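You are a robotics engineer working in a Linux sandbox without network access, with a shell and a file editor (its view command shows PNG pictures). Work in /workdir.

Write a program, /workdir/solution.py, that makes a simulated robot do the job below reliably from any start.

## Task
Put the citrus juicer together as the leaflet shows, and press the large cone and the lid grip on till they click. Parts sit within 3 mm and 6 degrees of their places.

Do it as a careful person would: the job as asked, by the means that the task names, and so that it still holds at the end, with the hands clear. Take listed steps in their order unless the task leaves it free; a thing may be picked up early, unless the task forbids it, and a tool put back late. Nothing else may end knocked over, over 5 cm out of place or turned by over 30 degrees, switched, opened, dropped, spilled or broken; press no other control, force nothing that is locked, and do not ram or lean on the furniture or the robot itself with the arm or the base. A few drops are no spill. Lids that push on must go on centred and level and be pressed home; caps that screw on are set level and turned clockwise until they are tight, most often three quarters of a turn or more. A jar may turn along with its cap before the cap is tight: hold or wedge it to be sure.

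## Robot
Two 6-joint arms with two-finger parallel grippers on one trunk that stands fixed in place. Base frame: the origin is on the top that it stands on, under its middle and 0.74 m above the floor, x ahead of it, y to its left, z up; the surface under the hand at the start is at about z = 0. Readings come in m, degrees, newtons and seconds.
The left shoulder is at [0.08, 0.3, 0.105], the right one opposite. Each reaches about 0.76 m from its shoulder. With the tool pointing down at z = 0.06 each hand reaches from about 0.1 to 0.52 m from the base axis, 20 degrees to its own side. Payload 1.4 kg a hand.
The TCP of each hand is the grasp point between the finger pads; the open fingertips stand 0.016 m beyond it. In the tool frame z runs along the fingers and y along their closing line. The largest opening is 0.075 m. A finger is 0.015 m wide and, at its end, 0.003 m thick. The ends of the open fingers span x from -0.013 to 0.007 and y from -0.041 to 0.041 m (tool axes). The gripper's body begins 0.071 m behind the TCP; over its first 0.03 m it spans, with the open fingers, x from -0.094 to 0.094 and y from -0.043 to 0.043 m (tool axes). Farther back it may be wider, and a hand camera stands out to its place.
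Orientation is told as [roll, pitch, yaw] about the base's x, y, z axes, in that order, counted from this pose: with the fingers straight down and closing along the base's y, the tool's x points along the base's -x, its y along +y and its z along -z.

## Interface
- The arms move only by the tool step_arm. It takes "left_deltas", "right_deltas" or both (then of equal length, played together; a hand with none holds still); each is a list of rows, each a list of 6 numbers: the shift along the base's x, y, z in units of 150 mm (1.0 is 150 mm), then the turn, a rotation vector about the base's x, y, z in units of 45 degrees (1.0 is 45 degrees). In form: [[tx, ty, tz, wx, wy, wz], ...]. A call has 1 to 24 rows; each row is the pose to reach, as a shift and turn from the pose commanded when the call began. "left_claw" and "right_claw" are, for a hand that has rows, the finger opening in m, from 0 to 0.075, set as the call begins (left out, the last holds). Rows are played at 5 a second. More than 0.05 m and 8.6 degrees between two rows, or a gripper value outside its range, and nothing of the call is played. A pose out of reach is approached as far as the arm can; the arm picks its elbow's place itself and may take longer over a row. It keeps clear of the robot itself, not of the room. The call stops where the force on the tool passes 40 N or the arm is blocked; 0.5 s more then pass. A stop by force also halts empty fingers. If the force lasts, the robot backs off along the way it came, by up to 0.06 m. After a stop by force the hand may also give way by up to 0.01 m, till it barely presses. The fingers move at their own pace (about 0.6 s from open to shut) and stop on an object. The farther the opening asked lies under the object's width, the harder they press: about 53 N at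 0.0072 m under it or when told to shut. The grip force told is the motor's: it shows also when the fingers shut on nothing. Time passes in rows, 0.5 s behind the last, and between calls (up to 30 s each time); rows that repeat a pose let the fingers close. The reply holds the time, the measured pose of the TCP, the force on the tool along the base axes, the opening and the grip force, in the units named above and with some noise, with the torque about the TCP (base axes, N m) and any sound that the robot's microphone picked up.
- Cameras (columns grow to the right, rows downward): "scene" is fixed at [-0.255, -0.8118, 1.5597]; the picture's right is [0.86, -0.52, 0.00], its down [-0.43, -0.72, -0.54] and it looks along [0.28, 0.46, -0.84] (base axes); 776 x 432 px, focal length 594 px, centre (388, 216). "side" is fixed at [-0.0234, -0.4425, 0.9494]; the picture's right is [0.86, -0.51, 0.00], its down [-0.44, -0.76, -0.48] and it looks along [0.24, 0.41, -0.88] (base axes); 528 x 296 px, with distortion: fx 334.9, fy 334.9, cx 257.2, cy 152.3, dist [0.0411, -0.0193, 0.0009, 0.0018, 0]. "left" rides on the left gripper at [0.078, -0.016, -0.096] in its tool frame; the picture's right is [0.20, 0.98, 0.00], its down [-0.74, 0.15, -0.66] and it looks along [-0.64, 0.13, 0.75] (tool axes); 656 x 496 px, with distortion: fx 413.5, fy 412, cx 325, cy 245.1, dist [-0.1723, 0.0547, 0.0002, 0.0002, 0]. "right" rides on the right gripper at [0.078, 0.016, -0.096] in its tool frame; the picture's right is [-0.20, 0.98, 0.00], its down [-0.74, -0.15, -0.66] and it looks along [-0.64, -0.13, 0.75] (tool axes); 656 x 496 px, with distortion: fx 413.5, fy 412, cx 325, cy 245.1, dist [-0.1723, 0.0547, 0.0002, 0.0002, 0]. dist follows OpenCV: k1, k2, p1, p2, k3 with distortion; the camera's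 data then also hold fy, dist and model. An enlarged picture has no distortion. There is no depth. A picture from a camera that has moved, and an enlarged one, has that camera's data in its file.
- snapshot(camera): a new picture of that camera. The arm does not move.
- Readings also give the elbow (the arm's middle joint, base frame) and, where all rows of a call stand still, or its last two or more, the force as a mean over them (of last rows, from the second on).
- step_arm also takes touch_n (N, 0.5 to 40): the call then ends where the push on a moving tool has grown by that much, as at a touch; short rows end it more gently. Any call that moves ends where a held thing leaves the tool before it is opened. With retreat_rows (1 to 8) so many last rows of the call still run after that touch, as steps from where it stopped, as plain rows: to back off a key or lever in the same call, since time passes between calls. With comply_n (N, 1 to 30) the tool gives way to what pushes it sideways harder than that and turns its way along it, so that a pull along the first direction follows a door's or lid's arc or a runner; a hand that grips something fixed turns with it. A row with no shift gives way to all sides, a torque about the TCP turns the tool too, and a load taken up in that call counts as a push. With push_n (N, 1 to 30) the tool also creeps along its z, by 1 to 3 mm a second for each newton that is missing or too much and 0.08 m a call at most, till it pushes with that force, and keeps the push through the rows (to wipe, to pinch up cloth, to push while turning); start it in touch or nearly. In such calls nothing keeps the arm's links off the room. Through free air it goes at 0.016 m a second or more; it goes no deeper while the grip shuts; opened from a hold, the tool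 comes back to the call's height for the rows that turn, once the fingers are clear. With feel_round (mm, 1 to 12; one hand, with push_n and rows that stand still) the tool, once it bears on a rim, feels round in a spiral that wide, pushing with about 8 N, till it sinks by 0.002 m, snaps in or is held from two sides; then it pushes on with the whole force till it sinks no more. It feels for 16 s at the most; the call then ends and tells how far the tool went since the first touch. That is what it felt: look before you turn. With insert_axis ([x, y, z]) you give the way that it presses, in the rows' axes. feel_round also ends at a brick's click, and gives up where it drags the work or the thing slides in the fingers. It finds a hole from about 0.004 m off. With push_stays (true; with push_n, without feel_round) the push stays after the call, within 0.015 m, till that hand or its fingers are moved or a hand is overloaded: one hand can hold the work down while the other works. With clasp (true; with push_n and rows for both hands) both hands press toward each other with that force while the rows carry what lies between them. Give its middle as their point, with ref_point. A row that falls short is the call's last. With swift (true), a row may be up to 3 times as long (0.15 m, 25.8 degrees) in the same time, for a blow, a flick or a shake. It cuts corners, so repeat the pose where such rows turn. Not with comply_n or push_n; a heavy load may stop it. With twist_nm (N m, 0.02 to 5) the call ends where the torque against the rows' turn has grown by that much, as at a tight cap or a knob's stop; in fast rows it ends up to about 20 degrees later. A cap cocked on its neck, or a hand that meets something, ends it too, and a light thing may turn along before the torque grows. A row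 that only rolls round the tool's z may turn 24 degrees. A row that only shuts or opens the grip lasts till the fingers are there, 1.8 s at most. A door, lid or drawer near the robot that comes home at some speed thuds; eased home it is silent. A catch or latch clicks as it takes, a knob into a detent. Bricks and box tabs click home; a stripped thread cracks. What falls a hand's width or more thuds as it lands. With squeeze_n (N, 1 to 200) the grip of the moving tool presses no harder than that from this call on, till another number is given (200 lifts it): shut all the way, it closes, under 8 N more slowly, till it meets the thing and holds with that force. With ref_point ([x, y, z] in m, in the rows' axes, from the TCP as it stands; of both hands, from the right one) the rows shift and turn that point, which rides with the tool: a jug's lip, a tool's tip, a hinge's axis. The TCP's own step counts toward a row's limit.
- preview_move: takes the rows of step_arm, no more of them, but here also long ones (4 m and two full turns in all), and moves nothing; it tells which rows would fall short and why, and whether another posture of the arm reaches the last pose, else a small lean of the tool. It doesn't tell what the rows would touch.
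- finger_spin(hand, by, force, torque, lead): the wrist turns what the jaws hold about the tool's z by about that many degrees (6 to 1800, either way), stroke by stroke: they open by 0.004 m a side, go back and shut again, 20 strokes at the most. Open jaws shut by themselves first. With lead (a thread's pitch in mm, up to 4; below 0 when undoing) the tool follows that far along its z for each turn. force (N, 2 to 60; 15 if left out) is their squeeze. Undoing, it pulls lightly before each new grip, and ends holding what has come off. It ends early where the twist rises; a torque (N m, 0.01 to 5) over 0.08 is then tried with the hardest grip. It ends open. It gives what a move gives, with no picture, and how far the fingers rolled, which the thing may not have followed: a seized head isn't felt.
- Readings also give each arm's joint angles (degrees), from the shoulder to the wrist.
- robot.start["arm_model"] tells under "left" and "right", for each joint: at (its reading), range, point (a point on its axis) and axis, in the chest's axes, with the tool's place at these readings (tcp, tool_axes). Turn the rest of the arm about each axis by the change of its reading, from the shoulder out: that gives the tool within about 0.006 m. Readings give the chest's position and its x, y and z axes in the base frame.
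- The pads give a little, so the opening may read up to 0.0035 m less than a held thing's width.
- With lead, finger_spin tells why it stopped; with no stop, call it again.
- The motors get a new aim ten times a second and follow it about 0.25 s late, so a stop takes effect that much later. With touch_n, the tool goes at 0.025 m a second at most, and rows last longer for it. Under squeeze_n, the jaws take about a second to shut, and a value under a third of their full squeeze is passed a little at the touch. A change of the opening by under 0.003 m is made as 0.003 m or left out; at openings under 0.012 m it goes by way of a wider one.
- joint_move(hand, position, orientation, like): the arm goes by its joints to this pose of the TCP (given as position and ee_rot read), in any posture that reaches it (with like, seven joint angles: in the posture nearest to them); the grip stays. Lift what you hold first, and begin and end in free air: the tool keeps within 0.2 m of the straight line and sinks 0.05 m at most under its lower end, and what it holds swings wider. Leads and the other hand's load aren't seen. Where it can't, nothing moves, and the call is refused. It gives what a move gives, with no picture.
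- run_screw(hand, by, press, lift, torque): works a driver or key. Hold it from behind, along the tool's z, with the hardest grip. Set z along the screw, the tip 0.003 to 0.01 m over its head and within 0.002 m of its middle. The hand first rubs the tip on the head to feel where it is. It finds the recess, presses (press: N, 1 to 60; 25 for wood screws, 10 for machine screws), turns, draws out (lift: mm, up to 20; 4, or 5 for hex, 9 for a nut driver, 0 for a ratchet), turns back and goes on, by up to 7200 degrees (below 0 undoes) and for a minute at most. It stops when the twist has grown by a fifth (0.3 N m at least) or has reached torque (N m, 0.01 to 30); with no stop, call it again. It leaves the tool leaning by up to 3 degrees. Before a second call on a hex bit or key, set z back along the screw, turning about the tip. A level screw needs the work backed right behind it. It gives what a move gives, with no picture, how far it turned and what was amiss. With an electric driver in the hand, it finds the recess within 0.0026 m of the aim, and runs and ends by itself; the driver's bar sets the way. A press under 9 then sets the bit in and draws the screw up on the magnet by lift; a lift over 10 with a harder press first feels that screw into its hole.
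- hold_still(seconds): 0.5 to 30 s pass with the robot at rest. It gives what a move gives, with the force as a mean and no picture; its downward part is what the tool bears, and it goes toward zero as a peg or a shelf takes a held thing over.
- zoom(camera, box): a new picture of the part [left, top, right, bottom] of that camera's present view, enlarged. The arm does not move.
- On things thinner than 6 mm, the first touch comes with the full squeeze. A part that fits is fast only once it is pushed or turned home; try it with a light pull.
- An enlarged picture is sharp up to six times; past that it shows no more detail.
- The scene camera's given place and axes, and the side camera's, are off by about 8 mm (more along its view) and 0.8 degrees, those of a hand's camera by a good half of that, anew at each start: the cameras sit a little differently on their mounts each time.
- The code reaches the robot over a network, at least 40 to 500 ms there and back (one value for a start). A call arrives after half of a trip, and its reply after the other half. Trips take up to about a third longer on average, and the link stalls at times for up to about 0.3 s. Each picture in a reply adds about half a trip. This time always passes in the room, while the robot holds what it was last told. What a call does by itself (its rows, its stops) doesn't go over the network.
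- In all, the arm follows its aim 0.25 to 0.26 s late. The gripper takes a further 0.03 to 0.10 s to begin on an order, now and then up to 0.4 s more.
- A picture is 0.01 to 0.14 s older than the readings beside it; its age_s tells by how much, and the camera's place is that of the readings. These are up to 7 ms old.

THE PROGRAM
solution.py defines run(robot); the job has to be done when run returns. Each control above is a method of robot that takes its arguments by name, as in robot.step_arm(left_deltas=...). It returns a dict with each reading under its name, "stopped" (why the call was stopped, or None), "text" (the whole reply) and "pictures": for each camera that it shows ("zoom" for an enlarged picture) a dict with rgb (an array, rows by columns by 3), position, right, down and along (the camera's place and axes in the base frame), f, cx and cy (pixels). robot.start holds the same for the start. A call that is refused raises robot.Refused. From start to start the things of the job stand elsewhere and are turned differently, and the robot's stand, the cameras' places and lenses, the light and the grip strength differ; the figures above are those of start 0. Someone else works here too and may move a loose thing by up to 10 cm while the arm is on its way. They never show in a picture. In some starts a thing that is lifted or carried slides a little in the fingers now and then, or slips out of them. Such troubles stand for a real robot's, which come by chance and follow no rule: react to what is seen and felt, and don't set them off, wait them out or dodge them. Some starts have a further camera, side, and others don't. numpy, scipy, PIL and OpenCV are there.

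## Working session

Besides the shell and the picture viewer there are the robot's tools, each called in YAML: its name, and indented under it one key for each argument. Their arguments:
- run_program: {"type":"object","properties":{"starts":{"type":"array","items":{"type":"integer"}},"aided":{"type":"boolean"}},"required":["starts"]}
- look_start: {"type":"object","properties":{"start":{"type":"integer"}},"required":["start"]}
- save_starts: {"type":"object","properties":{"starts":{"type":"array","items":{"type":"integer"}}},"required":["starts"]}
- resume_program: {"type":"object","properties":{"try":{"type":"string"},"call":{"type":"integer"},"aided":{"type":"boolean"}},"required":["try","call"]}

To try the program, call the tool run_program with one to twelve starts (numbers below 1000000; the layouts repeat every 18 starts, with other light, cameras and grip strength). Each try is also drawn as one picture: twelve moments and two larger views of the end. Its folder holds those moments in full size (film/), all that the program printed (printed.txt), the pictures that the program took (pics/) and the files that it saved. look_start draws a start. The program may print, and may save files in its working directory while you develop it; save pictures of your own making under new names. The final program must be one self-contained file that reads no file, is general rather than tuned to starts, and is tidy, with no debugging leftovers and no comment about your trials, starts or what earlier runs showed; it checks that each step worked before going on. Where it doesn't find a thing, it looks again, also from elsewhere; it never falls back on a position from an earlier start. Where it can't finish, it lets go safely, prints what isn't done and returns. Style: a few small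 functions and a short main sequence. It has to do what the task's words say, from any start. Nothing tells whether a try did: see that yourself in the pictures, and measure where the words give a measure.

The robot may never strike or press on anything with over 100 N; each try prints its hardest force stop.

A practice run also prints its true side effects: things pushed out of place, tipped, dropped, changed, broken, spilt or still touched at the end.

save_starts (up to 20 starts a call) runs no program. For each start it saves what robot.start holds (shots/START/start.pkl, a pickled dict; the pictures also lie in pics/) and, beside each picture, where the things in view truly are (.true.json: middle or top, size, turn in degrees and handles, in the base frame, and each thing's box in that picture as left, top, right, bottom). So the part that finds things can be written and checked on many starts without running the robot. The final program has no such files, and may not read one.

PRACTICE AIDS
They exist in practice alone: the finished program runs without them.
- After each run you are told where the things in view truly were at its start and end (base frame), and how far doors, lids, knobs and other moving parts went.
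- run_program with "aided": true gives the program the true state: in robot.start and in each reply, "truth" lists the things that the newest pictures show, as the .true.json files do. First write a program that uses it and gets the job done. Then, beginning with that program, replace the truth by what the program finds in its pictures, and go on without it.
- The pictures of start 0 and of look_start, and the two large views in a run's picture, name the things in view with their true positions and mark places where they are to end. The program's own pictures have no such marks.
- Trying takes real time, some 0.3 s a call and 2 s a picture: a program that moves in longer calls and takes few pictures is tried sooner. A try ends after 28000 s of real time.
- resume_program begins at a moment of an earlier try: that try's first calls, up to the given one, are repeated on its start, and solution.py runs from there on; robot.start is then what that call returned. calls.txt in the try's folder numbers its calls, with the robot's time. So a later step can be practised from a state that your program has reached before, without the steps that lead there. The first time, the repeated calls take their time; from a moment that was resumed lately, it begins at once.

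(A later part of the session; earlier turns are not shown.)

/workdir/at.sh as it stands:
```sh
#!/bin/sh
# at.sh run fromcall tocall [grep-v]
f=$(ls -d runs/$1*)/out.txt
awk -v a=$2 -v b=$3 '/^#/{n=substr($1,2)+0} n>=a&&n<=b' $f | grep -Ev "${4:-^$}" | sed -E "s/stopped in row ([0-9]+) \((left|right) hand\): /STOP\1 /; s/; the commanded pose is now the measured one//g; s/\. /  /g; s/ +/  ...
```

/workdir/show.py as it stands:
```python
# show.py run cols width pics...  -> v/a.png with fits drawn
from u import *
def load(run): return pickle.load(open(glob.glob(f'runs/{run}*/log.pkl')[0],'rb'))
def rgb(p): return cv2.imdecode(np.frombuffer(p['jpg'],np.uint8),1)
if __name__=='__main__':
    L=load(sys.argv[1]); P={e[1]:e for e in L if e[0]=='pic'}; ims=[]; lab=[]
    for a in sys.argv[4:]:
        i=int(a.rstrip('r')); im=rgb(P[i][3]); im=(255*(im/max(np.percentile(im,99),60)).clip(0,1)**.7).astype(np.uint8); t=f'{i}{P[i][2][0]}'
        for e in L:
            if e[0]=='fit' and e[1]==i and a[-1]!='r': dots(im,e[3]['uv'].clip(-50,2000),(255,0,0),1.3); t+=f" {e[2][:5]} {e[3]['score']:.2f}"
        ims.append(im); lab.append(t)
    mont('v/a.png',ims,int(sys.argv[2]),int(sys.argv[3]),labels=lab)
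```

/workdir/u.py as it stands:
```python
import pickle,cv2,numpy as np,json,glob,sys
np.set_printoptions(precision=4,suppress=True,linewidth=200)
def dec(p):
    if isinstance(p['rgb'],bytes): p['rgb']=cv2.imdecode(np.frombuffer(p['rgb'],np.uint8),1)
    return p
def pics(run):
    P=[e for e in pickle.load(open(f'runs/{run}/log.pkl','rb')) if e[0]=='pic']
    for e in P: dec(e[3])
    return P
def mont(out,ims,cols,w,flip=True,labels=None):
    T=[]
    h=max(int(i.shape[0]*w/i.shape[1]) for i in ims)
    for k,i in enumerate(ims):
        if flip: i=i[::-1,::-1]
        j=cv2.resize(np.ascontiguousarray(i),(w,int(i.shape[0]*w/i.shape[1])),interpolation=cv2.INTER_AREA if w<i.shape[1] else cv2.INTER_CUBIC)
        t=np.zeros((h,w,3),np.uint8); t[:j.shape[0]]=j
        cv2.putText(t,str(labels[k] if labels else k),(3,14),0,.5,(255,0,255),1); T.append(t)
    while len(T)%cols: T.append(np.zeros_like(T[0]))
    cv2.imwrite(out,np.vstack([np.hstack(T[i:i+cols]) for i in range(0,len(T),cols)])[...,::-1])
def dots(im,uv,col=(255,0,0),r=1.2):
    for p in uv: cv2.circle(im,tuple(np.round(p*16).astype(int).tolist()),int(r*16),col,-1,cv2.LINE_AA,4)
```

```bash
cd /workdir && python show.py 024_start77 3 500 25r 96r 97r && cp v/a.png v/b.png && python show.py 024_start73 3 500 182 183 184 224 225 222
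```

```text
(no output)
```

View /workdir/v/b.png

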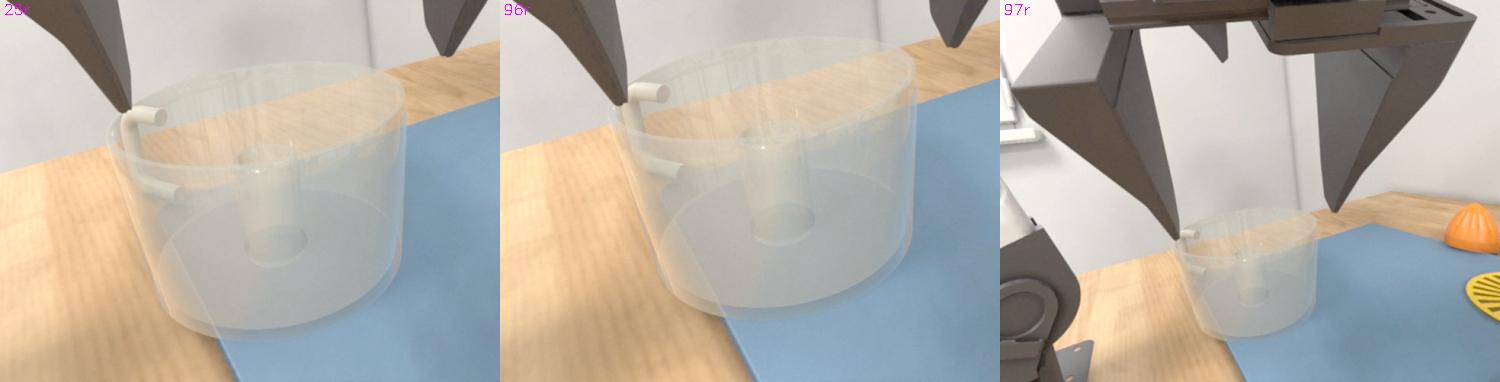

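View /workdir/v/a.png

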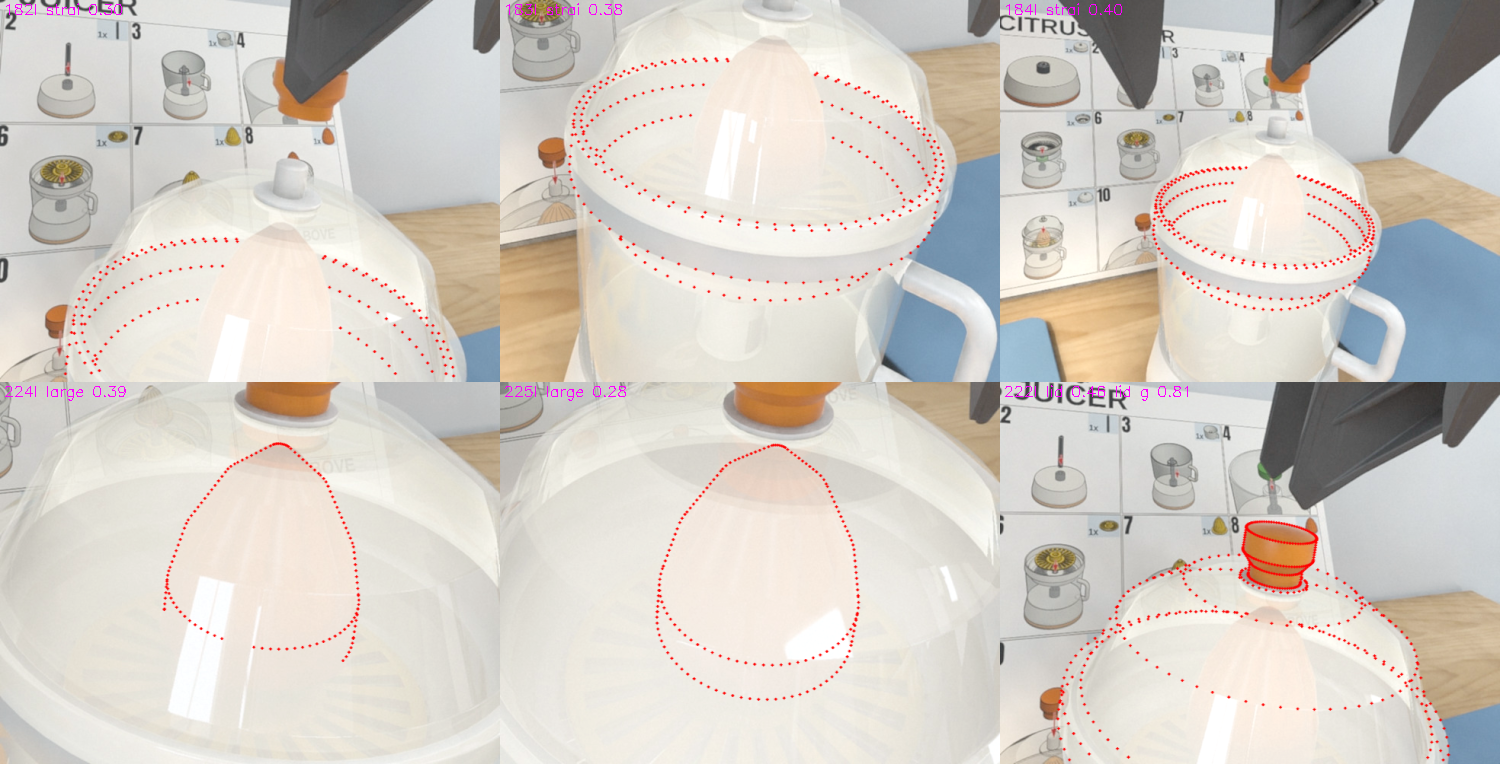

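```bash
cd /workdir && W=140 ./at.sh 024_start80 108 150 | head -90
```

```text
#109 t232 l n8 [350.4 -91.9 214.9] F [2 -3 0] w 34.6 load [1.8 -0.4 160.6] [-0 0.1] 
#110 t234 l n7 [350.7 -91.5 215.1] F [3 -5 1] w 34.6 load [2.1 -0 160.8] [-0 0.1] 
#111 t236 l n7 [350 -90.5 215.1] F [4 -5 1] w 34.6 load [1.3 1.1 160.8] [0.1 -0.1] 
#112 t238 l n7 [350.5 -91.1 221.6] F [1 -3 -1] w 34.6 load [2.4 -0.2 167.4] [-0.5 0.7] 
#113 t240 l n6 [350.1 -90.6 221.9] F [-1 0 -3] w 34.6 load [1.8 0.3 167.7] [-0.5 0.7] 
#114 t242 l n7 [349.4 -89.4 218] F [-2 3 -5] w 34.6 load [0.8 1.9 163.7] [-0.1 0.2] 
 p49 l shaft: NO 0.00 inn [0 0 0.] 0.0 err [-6.7 3.3 1.2] tilt 0.5/0 true [0 0 54.5] yaw 32.2/-89.0
 p49 l jug: ok 0.35 inn [-0.3 -0.1 -0.1] 0.1 err [-7.5 4.1 1.8] tilt 0.2/0 true [1.4 -0.8 163.2]
 p50 r shaft: ok 0.85 inn [0.1 -0.1 1.3] 0.4 err [-6.5 3.5 1.2] tilt 0.6/0 true [0 0 54.5] yaw 32.2/-89.0
 p50 r jug: ok 0.50 inn [-0.2 0.5 -1.2] 0.3 err [-7.8 3.7 2.1] tilt 0.3/0 true [1.4 -0.8 163.2]
#117 t245 l n7 [350.8 -92.2 226.5] F [0 -1 0] w 34.6 load [2.9 -2.1 172.3] [-1 1.4] 
#118 t247 l n7 [349.8 -89.9 221.5] F [-2 4 -5] w 34.6 load [1.2 0.9 167.3] [-0.4 0.6] 
#119 t249 l n6 [350 -89.8 221.6] F [-2 2 -5] w 34.6 load [1.5 0.9 167.3] [-0.5 0.6] 
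#120 t250 l n6 [350 -89.9 221.8] F [0 -1 -3] w 34.6 load [1.5 0.8 167.5] [-0.5 0.6] 
#121 t252 l n6 [350.1 -89.5 221.2] F [1 -1 -2] w 34.6 load [1.5 1.4 166.9] [-0.4 0.4] 
#122 t254 l n6 [349.5 -89.4 221.8] F [2 -2 -1] w 34.6 load [0.8 1.5 167.5] [-0.3 0.5] 
== lower left 
#123 t257 l n10 [351.8 -92.5 214.1] F [1 1 -3] w 34.6 load [3 -1.1 159.8] [0 0.] 
#124 t259 l n10 [350.2 -93.3 198.7] F [1 -3 0] w 34.6 load [1.5 -2.2 144.4] [-0.2 0.3] 
#125 t262 l n10 [348.6 -91.9 184.3] F [2 -2 -1] w 34.6 load [-0 -1 130.1] [-0.3 0.4] 
#126 t264 l n9 [349.7 -91.5 169.8] F [2 -2 -2] w 34.6 load [1.1 -0.5 115.6] [-0.3 0.4] 
#127 t267 l n9 [348.9 -92.3 156.4] F [2 -2 -1] w 34.6 load [0.4 -1.3 102.2] [-0.4 0.4] 
#128 t269 l n9 [348.3 -91 143.1] F [-1 -1 -1] w 34.6 load [-0.2 -0.1 88.9] [-0.4 0.5] 
#129 t272 l n9 [349.8 -91.7 130.1] F [0 0 -2] w 34.6 load [1.5 -0.9 75.8] [-0.5 0.6] 
#130 t274 l n9 [350.1 -94.6 129.8] F [0 0 1] w 34.6 load [2.9 -5.1 75.8] [-1.6 2.1] 
 p51 l shaft: ok 0.44 inn [0.1 -1.7 -0.1] 0.2 err [-6.5 3.5 0.5] tilt 0.5/0 true [0 0 54.5] yaw 32.3/-89.0
 p51 l base: ok 0.49 inn [-1.3 1 0.5] 0.3 err [-7.9 2.6 0.7] tilt 0.1/0 true [0 0 0.]
 p51 l jug: ok 0.35 inn [0 -0 -0.2] 0.1 err [-8.7 3.8 1.9] tilt 2.5/2 true [3.4 -4.8 75.2]
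 p52 r shaft: NO 0.00 inn [0 0 0.] 0.0 err [-6.4 3.6 -0.3] tilt 0.5/0 true [0 0 54.5] yaw 32.3/-89.0
 p52 r base: ok 0.64 inn [0 -0.3 -0.2] 0.0 err [-7.9 2.6 0.7] tilt 0.1/0 true [0 0 0.]
 p52 r jug: ok 0.39 inn [-0 1.2 -0.6] 0.5 err [-8.7 3.7 2.2] tilt 2.5/2 true [3.4 -4.8 75.2]
 misfit jug 24.8 [3.9 -5 21.5] [-1.4 2]
== line_up left 
 p53 l shaft: NO 0.00 inn [0 0 0.] 0.0 err [-6.6 3.6 -0.1] tilt 0.6/0 true [0 0 54.5] yaw 32.3/-89.0
 p53 l base: ok 0.49 inn [-0 0.4 -0.3] 0.1 err [-8.2 2.4 0.7] tilt 0.1/0 true [0 0 0.]
 p53 l jug: ok 0.37 inn [-0 -0.1 -0.2] 0.2 err [-8.9 3.8 2.1] tilt 2.4/2 true [3.4 -4.8 75.2]
 p54 r shaft: NO 0.00 inn [0 0 0.] 0.0 err [-6.7 3.6 -0.2] tilt 0.6/0 true [0 0 54.5] yaw 32.3/-89.0
 p54 r base: ok 0.62 inn [0.1 -0.3 -0.1] 0.1 err [-8.2 2.4 0.7] tilt 0.1/0 true [0 0 0.]
 p54 r jug: ok 0.40 inn [-0.1 0.7 -0.6] 0.4 err [-8.9 3.7 2.2] tilt 2.5/2 true [3.4 -4.8 75.2]
#135 t278 l n9 [347.6 -90.6 142.1] F [-2 3 -4] w 34.6 load [0.1 -0.3 88] [-0.9 1.3] 
#136 t280 l n7 [347.7 -91.1 142.3] F [-2 3 -4] w 34.6 load [0.3 -0.8 88.1] [-1 1.4] 
#137 t282 l n7 [347.9 -91.2 142.4] F [0 1 -4] w 34.6 load [0.5 -0.9 88.2] [-1 1.4] 
#138 t284 l n7 [348.6 -90.7 142] F [-1 2 -3] w 34.6 load [1.2 -0.4 87.8] [-1 1.4] 
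#139 t286 l n7 [348 -91.5 142.2] F [-1 2 -2] w 34.6 load [0.6 -1.2 88.1] [-1 1.4] 
#140 t288 l n7 [348.2 -91.9 142.5] F [-1 1 -4] w 34.6 load [1 -1.6 88.4] [-1.1 1.5] 
 p55 l shaft: NO 0.00 inn [0 0 0.] 0.0 err [-7.8 5.5 -0.1] tilt 0.6/2 true [1 -2 54.5] yaw 32.3/-89.0
 p55 l base: ok 0.51 inn [-0.3 1 0.1] 0.2 err [-8.4 2.3 0.7] tilt 0.1/0 true [0 0 0.]
 p55 l jug: ok 0.35 inn [-0.1 -0.1 -0.2] 0.2 err [-9.1 2.8 1.8] tilt 1.7/2 true [1.4 -1.8 87.2]
 p56 r shaft: NO 0.00 inn [0 0 0.] 0.0 err [-7.8 5.5 -0.1] tilt 0.6/2 true [1 -2 54.5] yaw 32.3/-89.0
 p56 r base: ok 0.73 inn [0.1 -0.2 -0.2] 0.1 err [-8.4 2.3 0.8] tilt 0.1/0 true [0 0 0.]
 p56 r jug: ok 0.38 inn [0 0.6 -0.1] 0.3 err [-9.1 2.8 2.1] tilt 1.8/2 true [1.4 -1.8 87.2]
#143 t291 l n7 [346.6 -90.7 141.4] F [-1 2 -3] w 34.6 load [-1 -0.1 87.2] [-0.8 1.1] 
#144 t293 l n7 [347.5 -90.6 141.4] F [0 1 -2] w 34.6 load [-0 0 87.2] [-0.9 1.1] 
#145 t295 l n7 [347.7 -90.3 141.3] F [0 1 -2] w 34.6 load [0.2 0.3 87.1] [-0.9 1.2] 
#146 t297 l n7 [348.3 -90.2 141.2] F [-1 1 -2] w 34.6 load [0.8 0.5 87] [-0.9 1.1] 
#147 t299 l n7 [347.8 -90.7 141.2] F [-2 2 -4] w 34.6 load [0.4 -0 87] [-0.9 1.1] 
#148 t301 l n7 [348 -91 139.5] F [0 -1 -2] w 34.6 load [0.5 -0.2 85.3] [-0.8 1] 
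== lower left 
#149 t304 l n11 [347.9 -92.1 130.1] F [-1 2 -4] w 34.6 load [-0.3 -0.5 75.8] [-0.1 0.2] 
#150 t306 l n9 [349.1 -94.8 129.7] F [1 -2 4] w 34.6 load [2.2 -4.5 75.6] [-1.3 1.6] 
 p57 l shaft: ok 0.53 inn [-0.1 -0.5 -0.1] 0.1 err [-6.9 3.5 -0.2] tilt 0.6/0 true [0 0 54.5] yaw 32.3/-89.0
 p57 l base: ok 0.50 inn [-0.5 0.1 -0.2] 0.2 err [-8.5 2.3 0.8] tilt 0.1/0 true [0 0 0.]
 p57 l jug: ok 0.35 inn [-0 -0 -0.3] 0.3 err [-9.5 2.8 1.9] tilt 2.1/2 true [3 -4.8 75.2]
 p58 r shaft: NO 0.00 inn [0 0 0.] 0.0 err [-6.9 3.5 -0.3] tilt 0.6/0 true [0 0 54.5] yaw 32.3/-89.0
 p58 r base: ok 0.58 inn [0 -0.3 -0.2] 0.1 err [-8.5 2.3 0.8] tilt 0.1/0 true [0 0 0.]
 p58 r jug: ok 0.41 inn [-0 0.7 -0.2] 0.4 err [-9.5 2.7 2.1] tilt 2.1/2 true [3 -4.8 75.2]
 misfit jug 24.1 [3.2 -5.5 21.3] [-1.3 1.6]
== line_up left 
 p59 l shaft: NO 0.00 inn [0 0 0.] 0.0 err [-6.9 3.5 -0.2] tilt 0.6/0 true [0 0 54.5] yaw 32.3/-89.0
 p59 l base: ok 0.50 inn [0.1 0.3 -0.2] 0.1 err [-8.6 2.2 0.8] tilt 0.1/0 true [0 0 0.]
 p59 l jug: ok 0.35 inn [-0 -0.1 -0.2] 0.2 err [-9.5 2.8 2] tilt 2.1/2 true [3 -4.8 75.2]
 p60 r shaft: NO 0.00 inn [0 0 0.] 0.0 err [-7 3.5 -0.2] tilt 0.6/0 true [0 0 54.5] yaw 32.3/-89.0
 p60 r base: ok 0.60 inn [0 -0.2 -0.1] 0.1 err [-8.6 2.2 0.8] tilt 0.1/0 true [0 0 0.]
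 p60 r jug: ok 0.42 inn [-0.2 0.4 -0.3] 0.3 err [-9.4 2.7 2.1] tilt 2.1/2 true [3 -4.8 75.2]
```

```bash
cd /workdir && cat off.py sm.py | head -70; ls runs | tail -15; ls runs/024_start80
```

```text
import pickle,glob,sys,numpy as np
N=['drive shaft','juice jug','green collar','white strainer','pulp disc','small cone','large cone','juicer lid','lid grip']
for d in sorted(glob.glob(f'runs/{sys.argv[1]}*')):
    L=pickle.load(open(d+'/log.pkl','rb')); T={}
    for e in L:
        if e[0]=='call':
            for t in e[4].get('truth') or []: T[t['name']]=t
    b=np.array(T['juicer motor base']['centre']); o=[]
    for n in N:
        c=np.array(T[n]['centre'])-b
        if 'jug' in n: c[:2]-=.019*np.array([np.cos(np.radians(T[n]['yaw'])),np.sin(np.radians(T[n]['yaw']))])
        o.append(f"{n.split()[-1][:4]} {c[0]*1e3:.0f},{c[1]*1e3:.0f}"+(f" t{T[n]['tilt']}" if T[n]['tilt'] else ''))
    print(d[5:],' | '.join(o))
# sm.py RUN : one block per start: events and the true end state
import sys,glob,re,pickle,numpy as np
SEAT={'drive shaft':(55,108),'juice jug':(55.3,85),'green collar':(102.2,12.8),'white strainer':(119.5,40),'pulp disc':(123.2,16.5),'small cone':(139.4,46.2),'large cone':(143.3,58.4),'juicer lid':(152.5,74),'lid grip':(213.5,21.8)}
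for d in sorted(glob.glob(f'runs/{sys.argv[1]}*')):
    try: T=open(d+'/out.txt').read().split('\n')
    except Exception: print(d,'no log'); continue
    o=[]; last=''
    for l in T:
        if l.startswith('#'): last=l.split()[:2]
        if l.startswith('== plan'): w=l.split(' tilt ')[0].split(); o.append(f"| {' '.join(w[2:-1])} {w[-1][0]}"+('' if 'None' in l else ' REGRASP'))
        elif l.startswith('== lower'): o.append('v')
        elif l.startswith('== twist'): o[-1]+='~'
        elif l.startswith('== press'): o.append('P')
        elif l.startswith('== lay_down'): o.append('lay')
        elif l.startswith('   misfit'): o.append(l.split(' [')[0].split()[-1])
        elif l.startswith('!!') and 'blocked' not in l: o.append(f'\n   !{last[0]} {l[11:100]}\n  ')
        elif l.startswith('Traceback'): o.append('\n'+'\n'.join(T[-5:]))
        if 'heard' in l and l.startswith('#'): o.append('*'+re.search(r'heard: ([\w ,]+)',l)[1]+last[0])
    print(d[5:],*last,' '.join(o))
023_start67
023_start69
023_start71
024_start72
024_start73
024_start74
024_start75
024_start76
024_start77
024_start80
024_start81
024_start84
024_start86
024_start88
024_start89
calls.txt
film
film.png
log.pkl
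out.txt
pics
printed.txt
solution.py
```

```bash
cd /workdir; grep -l feel_round *.py src_old*/*.py runs/*/solution.py 2>/dev/null | head; cat st1.py
```

```text
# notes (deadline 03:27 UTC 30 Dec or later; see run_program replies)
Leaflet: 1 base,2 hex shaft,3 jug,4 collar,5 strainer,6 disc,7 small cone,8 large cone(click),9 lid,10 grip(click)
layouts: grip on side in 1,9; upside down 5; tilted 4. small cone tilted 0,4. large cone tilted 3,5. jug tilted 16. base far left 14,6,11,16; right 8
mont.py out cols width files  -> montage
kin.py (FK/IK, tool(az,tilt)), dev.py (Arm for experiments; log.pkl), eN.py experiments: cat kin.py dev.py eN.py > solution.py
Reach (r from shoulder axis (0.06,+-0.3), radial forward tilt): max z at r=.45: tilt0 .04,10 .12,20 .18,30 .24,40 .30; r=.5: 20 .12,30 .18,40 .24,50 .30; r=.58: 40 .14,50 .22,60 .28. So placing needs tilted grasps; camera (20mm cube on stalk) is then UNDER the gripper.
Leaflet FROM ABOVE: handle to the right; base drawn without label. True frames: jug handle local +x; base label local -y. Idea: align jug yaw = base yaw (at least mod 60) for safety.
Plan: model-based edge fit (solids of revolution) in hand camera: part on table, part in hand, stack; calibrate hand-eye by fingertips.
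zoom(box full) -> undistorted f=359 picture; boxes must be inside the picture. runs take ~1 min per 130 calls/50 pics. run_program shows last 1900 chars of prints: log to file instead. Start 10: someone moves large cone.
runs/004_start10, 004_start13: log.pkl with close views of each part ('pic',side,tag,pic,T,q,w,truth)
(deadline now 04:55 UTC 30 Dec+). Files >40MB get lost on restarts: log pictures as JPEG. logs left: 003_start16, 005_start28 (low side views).
Design: watcher arm camera + holder camera both fit stack & held part; joint-space friction (deadband) compensation needed.
vis.py: Shape/View/fit (edge fit, works; 0.05 s). u.py helpers (pics(run), mont, dots). shapes0.py initial outlines. t1.py overlay test.
FK(arm_model) == readings within rounding. Joint deadband (cmd-q after move, deg): j1 .35, j2 .9, j3 .9, j4 .7, j5 .85, j6 .65; creeps with time. Read camera pose off by 4-6 deg.
import glob,re,sys,numpy as np
from collections import defaultdict
D=defaultdict(list)
for f in sorted(glob.glob(f'runs/{sys.argv[1]}*/out.txt')):
    name=None; low=False; prev=None
    for l in open(f):
        if l.startswith('== plan'): name=' '.join(l.split(' tilt ')[0].split()[2:-1])
        if l.startswith('== lower'): low=True; k=0
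        elif l.startswith('== twist') or l.startswith('   p'): low=False
        m=re.match(r'#\d+ t\d+ (\w) n\d+ \[([^\]]*)\].*load \[([^\]]*)\]',l)
        if m:
            p=np.array(m[2].split(),float); q=np.array(m[3].split(),float); r=p[:2]-[80,300 if m[1]=='l' else -300]; r/=np.linalg.norm(r)
            rt=np.array([q[:2]@r,(r[0]*q[1]-r[1]*q[0])*(1 if m[1]=='l' else -1)])
            if low:
                if k==0: D[name,'0 lined'].append(prt); D[name,'1 nudge'].append(np.r_[rt,prev[2]-q[2]])
                elif prev[2]-q[2]>10: D[name,'2 free'].append(np.r_[rt,prev[2]-q[2]])
                k+=1
            prev=q; prt=np.r_[rt,0]
for k in sorted(D): print(k,len(D[k]),np.round(np.mean(D[k],0),1),np.round(np.std(D[k],0),1))
```

```bash
cd /workdir && W=140 ./at.sh 024_start80 150 192 '^ *p[0-9]+ . (shaft|base)' | grep -E "lower|misfit|jug: |#1(63|64|65|66|67|7[7-9]|8[0-9])" | head -50; echo ....;  W=140 ./at.sh 024_start80 408 440 | head -70
```

```text
 p57 l jug: ok 0.35 inn [-0 -0 -0.3] 0.3 err [-9.5 2.8 1.9] tilt 2.1/2 true [3 -4.8 75.2]
 p58 r jug: ok 0.41 inn [-0 0.7 -0.2] 0.4 err [-9.5 2.7 2.1] tilt 2.1/2 true [3 -4.8 75.2]
 misfit jug 24.1 [3.2 -5.5 21.3] [-1.3 1.6]
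 p59 l jug: ok 0.35 inn [-0 -0.1 -0.2] 0.2 err [-9.5 2.8 2] tilt 2.1/2 true [3 -4.8 75.2]
 p60 r jug: ok 0.42 inn [-0.2 0.4 -0.3] 0.3 err [-9.4 2.7 2.1] tilt 2.1/2 true [3 -4.8 75.2]
 p61 l jug: ok 0.40 inn [-0 -0.1 -0.2] 0.1 err [-9.1 2.8 1.3] tilt 1.0/1 true [1 -1.8 86.2]
 p62 r jug: ok 0.37 inn [-0.1 -0.7 0.2] 0.7 err [-9.1 2.7 1] tilt 1.3/1 true [1 -1.8 86.2]
#163 t324 l n7 [348.3 -92.3 135.8] F [-2 3 -5] w 34.6 load [0.3 -0.9 81.5] [-0.3 0.6] 
#164 t326 l n7 [348.5 -92.9 136.7] F [0 -1 -2] w 34.6 load [0.8 -1.7 82.4] [-0.5 0.7] 
#165 t328 l n7 [348.5 -92.8 136.5] F [0 0 -3] w 34.6 load [0.7 -1.6 82.2] [-0.5 0.8] 
#166 t330 l n7 [348 -93.1 136.4] F [-1 1 -4] w 34.6 load [0.3 -1.9 82.1] [-0.5 0.7] 
#167 t332 l n6 [348.5 -93.3 137] F [0 0 -2] w 34.6 load [0.8 -2.1 82.6] [-0.5 0.9] 
== lower left 
 p63 l jug: ok 0.36 inn [0 0.2 -0.2] 0.4 err [-9.2 2.9 1.6] tilt 1.7/2 true [4 -5.8 75.2]
 p64 r jug: ok 0.43 inn [0.1 0.7 -0.4] 0.1 err [-9.2 3 1.8] tilt 1.7/2 true [4 -5.8 75.2]
 misfit jug 23.3 [4.5 -5.8 21] [-1.1 1.3]
 p65 l jug: ok 0.37 inn [-0.1 0 -0.2] 0.2 err [-9.4 3.1 1.8] tilt 1.8/2 true [4 -5.8 75.2]
 p66 r jug: ok 0.44 inn [-0.2 0.4 -0.4] 0.2 err [-9.3 3 1.9] tilt 1.7/2 true [4 -5.8 75.2]
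 p67 l jug: ok 0.37 inn [0 -0.3 -0] 0.1 err [-9.3 3 2.2] tilt 0.8/1 true [-1 0.2 83.2]
 p68 r jug: ok 0.39 inn [-0.1 0.4 -0.1] 0.1 err [-9.3 3 2.3] tilt 0.8/1 true [-1 0.2 83.2]
#179 t348 l n6 [345.6 -89.2 138.2] F [-1 1 -3] w 34.6 load [-2.1 2.2 83.9] [-0.5 0.4] 
#180 t349 l n6 [346.6 -91.3 139.5] F [2 0 -2] w 34.6 load [-0.8 -0.3 85.3] [-0.9 0.9] 
#181 t351 l n6 [347.1 -90.9 137.3] F [0 0 -2] w 34.6 load [-0.4 0.3 83.1] [-0.7 0.7] 
#182 t353 l n6 [346.8 -91.1 137.4] F [0 0 -2] w 34.6 load [-0.7 0 83.2] [-0.6 0.7] 
#183 t355 l n6 [346.7 -91 137.3] F [-1 1 -3] w 34.6 load [-0.8 0.2 83.1] [-0.7 0.7] 
#184 t357 l n6 [346.6 -91.1 137.3] F [-1 2 -3] w 34.6 load [-0.9 0.1 83.1] [-0.7 0.7] 
== lower left 
#185 t359 l n10 [347.5 -91.4 130.4] F [-1 0 -3] w 34.6 load [-0.5 0.5 76.1] [-0.2 0.1] 
#186 t362 l n9 [348.6 -93.4 129.5] F [0 -1 3] w 34.6 load [1.9 -3.1 75.5] [-1.4 1.7] 
 p69 l jug: ok 0.37 inn [0 0 -0.1] 0.1 err [-9.2 3.1 1.6] tilt 2.1/2 true [2 -3.8 75.2]
 p70 r jug: ok 0.40 inn [0.2 0.6 -0.3] 0.1 err [-9.3 3.1 1.9] tilt 2.2/2 true [2 -3.8 75.2]
 misfit jug 23.9 [2.6 -3.9 21.1] [-1.4 1.6]
#189 t367 l n19 [350.3 -95.4 234.5] F [3 -3 1] w 34.6 load [4 -5.3 180.6] [-1.9 2] 
 p71 l jug: ok 0.40 inn [-0.1 0.1 -0.1] 0.2 err [-15.3 2.2 1.1] tilt 1.0/2
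....
#411 t800 l n7 [350.6 -90.5 186.6] F [0 0 0] w 31.3 load [2.6 0.8 162.8] [0.2 -0.1] 
#412 t802 l n7 [350.6 -89.8 186] F [2 -1 1] w 31.3 load [2.6 1.5 162.2] [0 -0.] 
#413 t804 l n7 [351 -89 188.1] F [-2 3 -4] w 31.3 load [2.9 2.2 164.4] [0 0.1] 
#414 t806 l n7 [349.9 -90.6 190.2] F [1 -2 1] w 31.3 load [2 0.4 166.5] [-0.1 0.4] 
#415 t808 l n7 [351 -91.2 195.8] F [-2 3 -3] w 31.3 load [3.1 -0.4 172.2] [-0.3 1.1] 
#416 t810 l n7 [348.3 -90.2 188.8] F [0 0 1] w 31.3 load [0.1 0.7 165.1] [0.4 0.4] 
 p143 l strainer: ok 0.67 inn [0 -0.5 0.5] 0.1 err [-8.1 2.8 0.6] tilt 0.3/0 true [0 0 119.5]
 p143 l shaft: NO 0.00 inn [0 0 0.] 0.0 err [-8.3 2.9 1.1] tilt 0.2/0 true [0 0 54.5] yaw 34.0/-89.0
 p143 l pulp disc: ok 0.78 inn [-0 0 -0.4] 0.2 err [-8.7 3.9 1.4] tilt 0.7/0 true [1 -1 165.2]
 p144 r strainer: ok 0.57 inn [-0.2 -0.7 2.1] 0.1 err [-8.1 2.8 0.6] tilt 0.3/0 true [0 0 119.5]
 p144 r shaft: ok 0.74 inn [-0.1 -0 0.4] 0.3 err [-8.3 2.9 1.1] tilt 0.2/0 true [0 0 54.5] yaw 33.7/-89.0
 p144 r pulp disc: ok 0.70 inn [-0.2 -0.3 0.6] 0.1 err [-8.5 3.8 1.2] tilt 0.7/0 true [1 -1 165.2]
#419 t813 l n7 [349.8 -91.5 201] F [-1 1 -1] w 31.3 load [1.8 -1 177.4] [-0.2 1.6] 
#420 t815 l n8 [347.7 -90.7 188.3] F [-1 1 0] w 31.3 load [-0.5 0.3 164.6] [0.5 0.2] 
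#421 t817 l n7 [348.5 -91.8 193.4] F [-1 1 -2] w 31.3 load [0.4 -1.1 169.7] [0.3 0.9] 
#422 t819 l n6 [350 -93.7 198.6] F [-3 3 -4] w 31.3 load [2.1 -3.1 175] [-0.1 1.2] 
#423 t821 l n7 [348.9 -91.3 186.1] F [2 -1 1] w 31.3 load [0.7 -0.4 162.3] [0.6 0.2] 
#424 t824 l n8 [348.8 -92.4 190.2] F [-2 3 -5] w 31.3 load [0.6 -1.7 166.6] [0.5 0.8] 
== lower left 
#425 t826 l n9 [350.5 -95.4 188] F [-5 5 -4] w 31.3 load [2.4 -4.6 164.3] [0.6 0.6] 
#426 t828 l n10 [351.9 -95.9 185.7] F [-2 2 0] w 31.3 load [4.6 -5.7 162.2] [-1.3 2.2] 
 p145 l strainer: ok 0.72 inn [0.4 -1.1 0.9] 0.1 err [-9 3.8 0.5] tilt 0.3/0 true [1 -1 119.5]
 p145 l shaft: ok 0.42 inn [0.2 0 0] 0.2 err [-9 4 1.] tilt 0.1/1 true [1 -1 54.5] yaw 33.7/-89.0
 p145 l pulp disc: ok 0.78 inn [-0 0.1 -0.3] 0.2 err [-8.2 3 0.7] tilt 2.5/2 true [4 -7 163.2]
 p146 r strainer: ok 0.61 inn [-0.2 -0.7 1.9] 0.1 err [-9 3.8 0.5] tilt 0.4/0 true [1 -1 119.5]
 p146 r shaft: ok 0.67 inn [-1 0.1 0.1] 0.4 err [-8.8 3.8 0.9] tilt 0.1/1 true [1 -1 54.5] yaw 33.7/-89.0
 p146 r pulp disc: ok 0.76 inn [0.3 -0.2 0.2] 0.2 err [-8.3 3.2 0.7] tilt 2.4/2 true [4 -7 163.2]
 misfit pulp disc 42.6 [-7.5 -2.3 40.3] [2.3 0.7]
== line_up left 
 p147 l strainer: ok 0.71 inn [0 -0.3 0.5] 0.1 err [-9 3.7 0.5] tilt 0.4/0 true [1 -1 119.5]
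 p147 l shaft: ok 0.44 inn [-0 -0 -0.] 0.1 err [-8.8 3.8 0.9] tilt 0.1/1 true [1 -1 54.5] yaw 33.7/-89.0
 p147 l pulp disc: ok 0.79 inn [-0 0.1 -0.1] 0.0 err [-8.3 3.1 0.8] tilt 2.4/2 true [4 -7 163.2]
 p148 r strainer: ok 0.58 inn [0.2 -0.6 1.7] 0.0 err [-9 3.8 0.5] tilt 0.4/0 true [1 -1 119.5]
 p148 r shaft: ok 0.69 inn [-0.7 0.1 0.1] 0.3 err [-8.7 3.7 0.9] tilt 0.0/1 true [1 -1 54.5] yaw 33.7/-89.0
 p148 r pulp disc: ok 0.76 inn [0 -0.2 0.1] 0.1 err [-8.3 3.2 0.8] tilt 2.4/2 true [4 -7 163.2]
#431 t832 l n9 [348.1 -88.5 193.6] F [-3 3 -2] w 31.3 load [-0.2 2.1 170] [-0.5 0.8] 
 p149 l strainer: ok 0.68 inn [0 0.1 0.6] 0.0 err [-8.9 3.8 0.5] tilt 0.4/0 true [1 -1 119.5]
 p149 l shaft: NO 0.39 inn [-0.1 -0 -0] 0.0 err [-7.6 2.7 0.9] tilt 0.0/0 true [0 0 54.5] yaw 33.7/-89.0
 p149 l pulp disc: ok 0.72 inn [0 0 -0.1] 0.0 err [-8.2 3.3 0.8] tilt 0.8/1 true [0 1 170.2]
 p150 r strainer: ok 0.57 inn [0.2 -0.7 1.5] 0.0 err [-8.9 3.8 0.5] tilt 0.4/0 true [1 -1 119.5]
 p150 r shaft: ok 0.73 inn [0.4 -0.1 0] 0.3 err [-7.7 2.8 0.9] tilt 0.1/0 true [0 0 54.5] yaw 33.6/-89.0
 p150 r pulp disc: ok 0.67 inn [-0.3 -0.4 0.8] 0.2 err [-8.1 3.1 0.6] tilt 0.8/1 true [0 1 170.2]
#434 t835 l n7 [349.2 -91 195.5] F [-3 4 -4] w 31.3 load [1.2 -0.6 171.9] [-0.4 1.1] 
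#435 t837 l n7 [347.7 -89.3 186.4] F [-1 0 -1] w 31.3 load [-0.7 1.4 162.6] [0.3 0.1] 
#436 t839 l n8 [347.8 -90.7 190.5] F [-2 3 -3] w 31.3 load [-0.5 -0.2 166.8] [0.1 0.7] 
#437 t841 l n7 [347.6 -90 192.8] F [-4 4 -3] w 31.3 load [-0.7 0.4 169.2] [0 0.6] 
#438 t843 l n6 [348.2 -89.5 196.1] F [-4 4 -4] w 31.3 load [-0 0.9 172.5] [-0.3 0.7] 
#439 t845 l n8 [348.5 -90.5 197] F [-2 2 -1] w 31.3 load [0.4 -0.2 173.4] [-0.4 0.9] 
== lower left 
#440 t849 l n13 [350.8 -93.7 186.9] F [-5 5 -4] w 31.3 load [2.5 -2.9 163.2] [0.4 -0] 
```

```bash
cd /workdir && cat > off2.py <<'E'
# off2.py RUN : true offsets of the stack from the base axis at each event
import pickle,glob,sys,re,numpy as np
N=['drive shaft','juice jug','white strainer','pulp disc','small cone','large cone','juicer lid']
for d in sorted(glob.glob(f'runs/{sys.argv[1]}*')):
    if len(sys.argv)>2 and d.split('start')[1] not in sys.argv[2:]: continue
    L=pickle.load(open(d+'/log.pkl','rb')); T={}; H={}
    for e in L:
        if e[0]=='call':
            for t in e[4].get('truth') or []: T[t['name']]=t
            H[e[1]]=dict(T)
    print(d[5:]); n=0; part=''; pend=None; last=None
    for l in open(d+'/out.txt'):
        if l.startswith('#'): n=int(l.split()[0][1:])
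        if l.startswith('== plan'): part=' '.join(l.split(' tilt ')[0].split()[2:])
        if l.startswith(('== centre','== release','== press','== line_up')): pend=l.split()[1]
        if pend and l.startswith('   p'):
            T=H[min(n+1,max(H))]; b=np.array(T['juicer motor base']['centre']); o=[]
            for k in N:
                if k not in T: continue
                c=np.array(T[k]['centre'])-b
                if 'jug' in k: c[:2]-=.019*np.array([np.cos(np.radians(T[k]['yaw'])),np.sin(np.radians(T[k]['yaw']))])
                if np.hypot(*c[:2])<.012: o.append(f"{k.split()[-1][:4]} {c[0]*1e3:.0f},{c[1]*1e3:.0f}")
            if pend!='line_up': print(f'  #{n} {part:16} {pend:8}',' | '.join(o))
            pend=None
E
python off2.py 024 72 75 77
```

```text
024_start72
  #83 shaft left       centre   shaf 0,0
  #90 shaft left       release  shaf 0,0
  #154 jug left         centre   shaf 0,0 | jug -0,-0
  #161 jug left         release  shaf 0,0 | jug 1,-0
  #196 collar left      centre   shaf 0,0 | jug -0,-0
  #203 collar left      release  shaf 0,0 | jug -0,-0
  #248 strainer right   centre   shaf 0,0 | jug -0,-0 | stra 0,0
  #258 strainer right   release  shaf 0,0 | jug -0,-0 | stra 0,0
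  #297 pulp disc left   centre   shaf 0,0 | jug -0,-0 | stra 0,0 | disc 0,1
  #305 pulp disc left   release  shaf 0,0 | jug -0,-0 | stra 0,0 | disc 0,1
  #356 small cone right centre   shaf 0,0 | jug 1,1 | stra 1,1 | disc 1,1 | cone 0,-1
  #363 small cone right release  shaf 0,0 | jug 1,1 | stra 1,1 | disc 1,1 | cone 1,0
  #403 large cone left  centre   shaf 1,0 | jug 1,1 | stra 1,1 | disc 1,1 | cone 2,1 | cone 2,1
  #414 large cone left  release  shaf 1,1 | jug 1,1 | stra 1,1 | disc 1,1 | cone 2,1 | cone 2,1
  #448 lid right        centre   shaf 0,2 | jug -0,1 | stra 0,2 | disc 0,2 | cone 0,3 | cone 0,3 | lid 0,2
  #455 lid right        release  shaf 0,2 | jug -0,1 | stra 0,2 | disc 0,2 | cone 0,3 | cone 0,3 | lid 0,2
  #497 lid grip right   centre   shaf 0,2 | jug -0,1 | stra 0,2 | disc 0,2 | cone 0,3 | cone 0,3 | lid 0,1
  #502 lid grip right   release  shaf 0,2 | jug -0,1 | stra 0,2 | disc 0,2 | cone 0,3 | cone 0,3 | lid 0,1
024_start75
  #79 shaft right      centre   shaf -1,0
  #86 shaft right      release  shaf -1,0
  #138 jug left         centre   shaf -1,0 | jug -0,-0
  #145 jug left         release  shaf -1,0 | jug -0,-0
  #191 collar left      centre   shaf -1,0 | jug -0,-0
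  #198 collar left      release  shaf -1,0 | jug -0,-0
  #240 strainer right   centre   shaf -1,0 | jug -1,-0 | stra -2,0
  #247 strainer right   release  shaf 0,0 | jug -1,-0 | stra -1,-1
  #281 pulp disc left   centre   shaf -1,0 | jug -1,-0 | stra -1,0 | disc -1,0
  #288 pulp disc left   release  shaf -1,0 | jug -1,-0 | stra -1,0 | disc -1,0
  #324 small cone left  centre   shaf -1,0 | jug -1,-0 | stra -1,0 | disc -1,0 | cone -2,0
  #331 small cone left  release  shaf -1,0 | jug -1,-0 | stra -1,0 | disc -1,0 | cone -2,0
  #375 large cone left  centre   shaf -2,1 | jug -1,-0 | stra -2,1 | disc -3,1 | cone -2,1 | cone -2,1
  #380 large cone left  release  shaf -2,1 | jug -1,-0 | stra -2,1 | disc -3,1 | cone -2,1 | cone -2,1
  #435 lid right        centre   shaf -2,1 | jug -1,-0 | stra -2,1 | disc -3,1 | cone -2,1 | cone -2,1 | lid -3,1
  #442 lid right        release  shaf -2,1 | jug -1,-0 | stra -2,1 | disc -3,1 | cone -2,1 | cone -2,1 | lid -2,1
  #490 lid grip right   centre   shaf -2,1 | jug -1,-0 | stra -2,1 | disc -3,1 | cone -2,1 | cone -2,1 | lid -3,0
  #495 lid grip right   release  shaf -2,1 | jug -1,-0 | stra -2,1 | disc -3,1 | cone -2,1 | cone -2,1 | lid -3,0
024_start77
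  #165 shaft right      centre   shaf 0,-1
  #172 shaft right      release  shaf -1,0
  #239 jug left         centre   shaf 0,-1 | jug -1,-0
  #252 jug left         release  shaf 0,-1 | jug -1,-0
  #298 collar left      centre   shaf -1,-1 | jug -1,-0
  #305 collar left      release  shaf -1,-1 | jug -1,-0
  #352 strainer right   centre   shaf -1,-1 | jug -1,-0 | stra -1,-1
  #359 strainer right   release  shaf -1,-1 | jug -1,-0 | stra -1,-1
  #397 pulp disc left   centre   shaf -1,0 | jug -1,-0 | stra -2,0 | disc -1,0
  #404 pulp disc left   release  shaf -1,0 | jug -1,-0 | stra -2,0 | disc -1,0
  #454 small cone left  centre   shaf -1,-1 | jug 0,-1 | stra -1,-1 | disc -1,-2 | cone -3,-1
  #461 small cone left  release  shaf -1,-1 | jug 0,-1 | stra -1,-1 | disc -1,-2 | cone -2,-1
  #506 large cone left  centre   shaf -2,-1 | jug -1,-1 | stra -2,-1 | disc -3,-1 | cone -3,-1 | cone -3,-1
  #511 large cone left  release  shaf -2,-1 | jug -1,-1 | stra -2,-1 | disc -3,-1 | cone -3,-1 | cone -3,-1
  #551 lid right        centre   shaf -2,-1 | jug -1,-1 | stra -2,-1 | disc -3,-1 | cone -3,-1 | cone -3,-1 | lid -3,-2
  #558 lid right        release  shaf -2,-1 | jug -1,-1 | stra -2,-1 | disc -3,-1 | cone -3,-1 | cone -3,-1 | lid -3,-1
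  #589 lid grip right   release  shaf -2,-1 | jug -1,-1 | stra -2,-1 | disc -3,-1 | cone -3,-1 | cone -3,-1 | lid -3,-1
  #614 lid grip right   release  shaf -2,-1 | jug -1,-1 | stra -2,-1 | disc -3,-1 | cone -3,-1 | cone -3,-1 | lid -3,-1
  #656 lid grip left    centre   shaf -2,-1 | jug -1,-1 | stra -2,-1 | disc -3,-1 | cone -3,-1 | cone -3,-1 | lid -3,-1
  #661 lid grip left    release  shaf -2,-1 | jug -1,-1 | stra -2,-1 | disc -3,-1 | cone -3,-1 | cone -3,-1 | lid -3,-1
```

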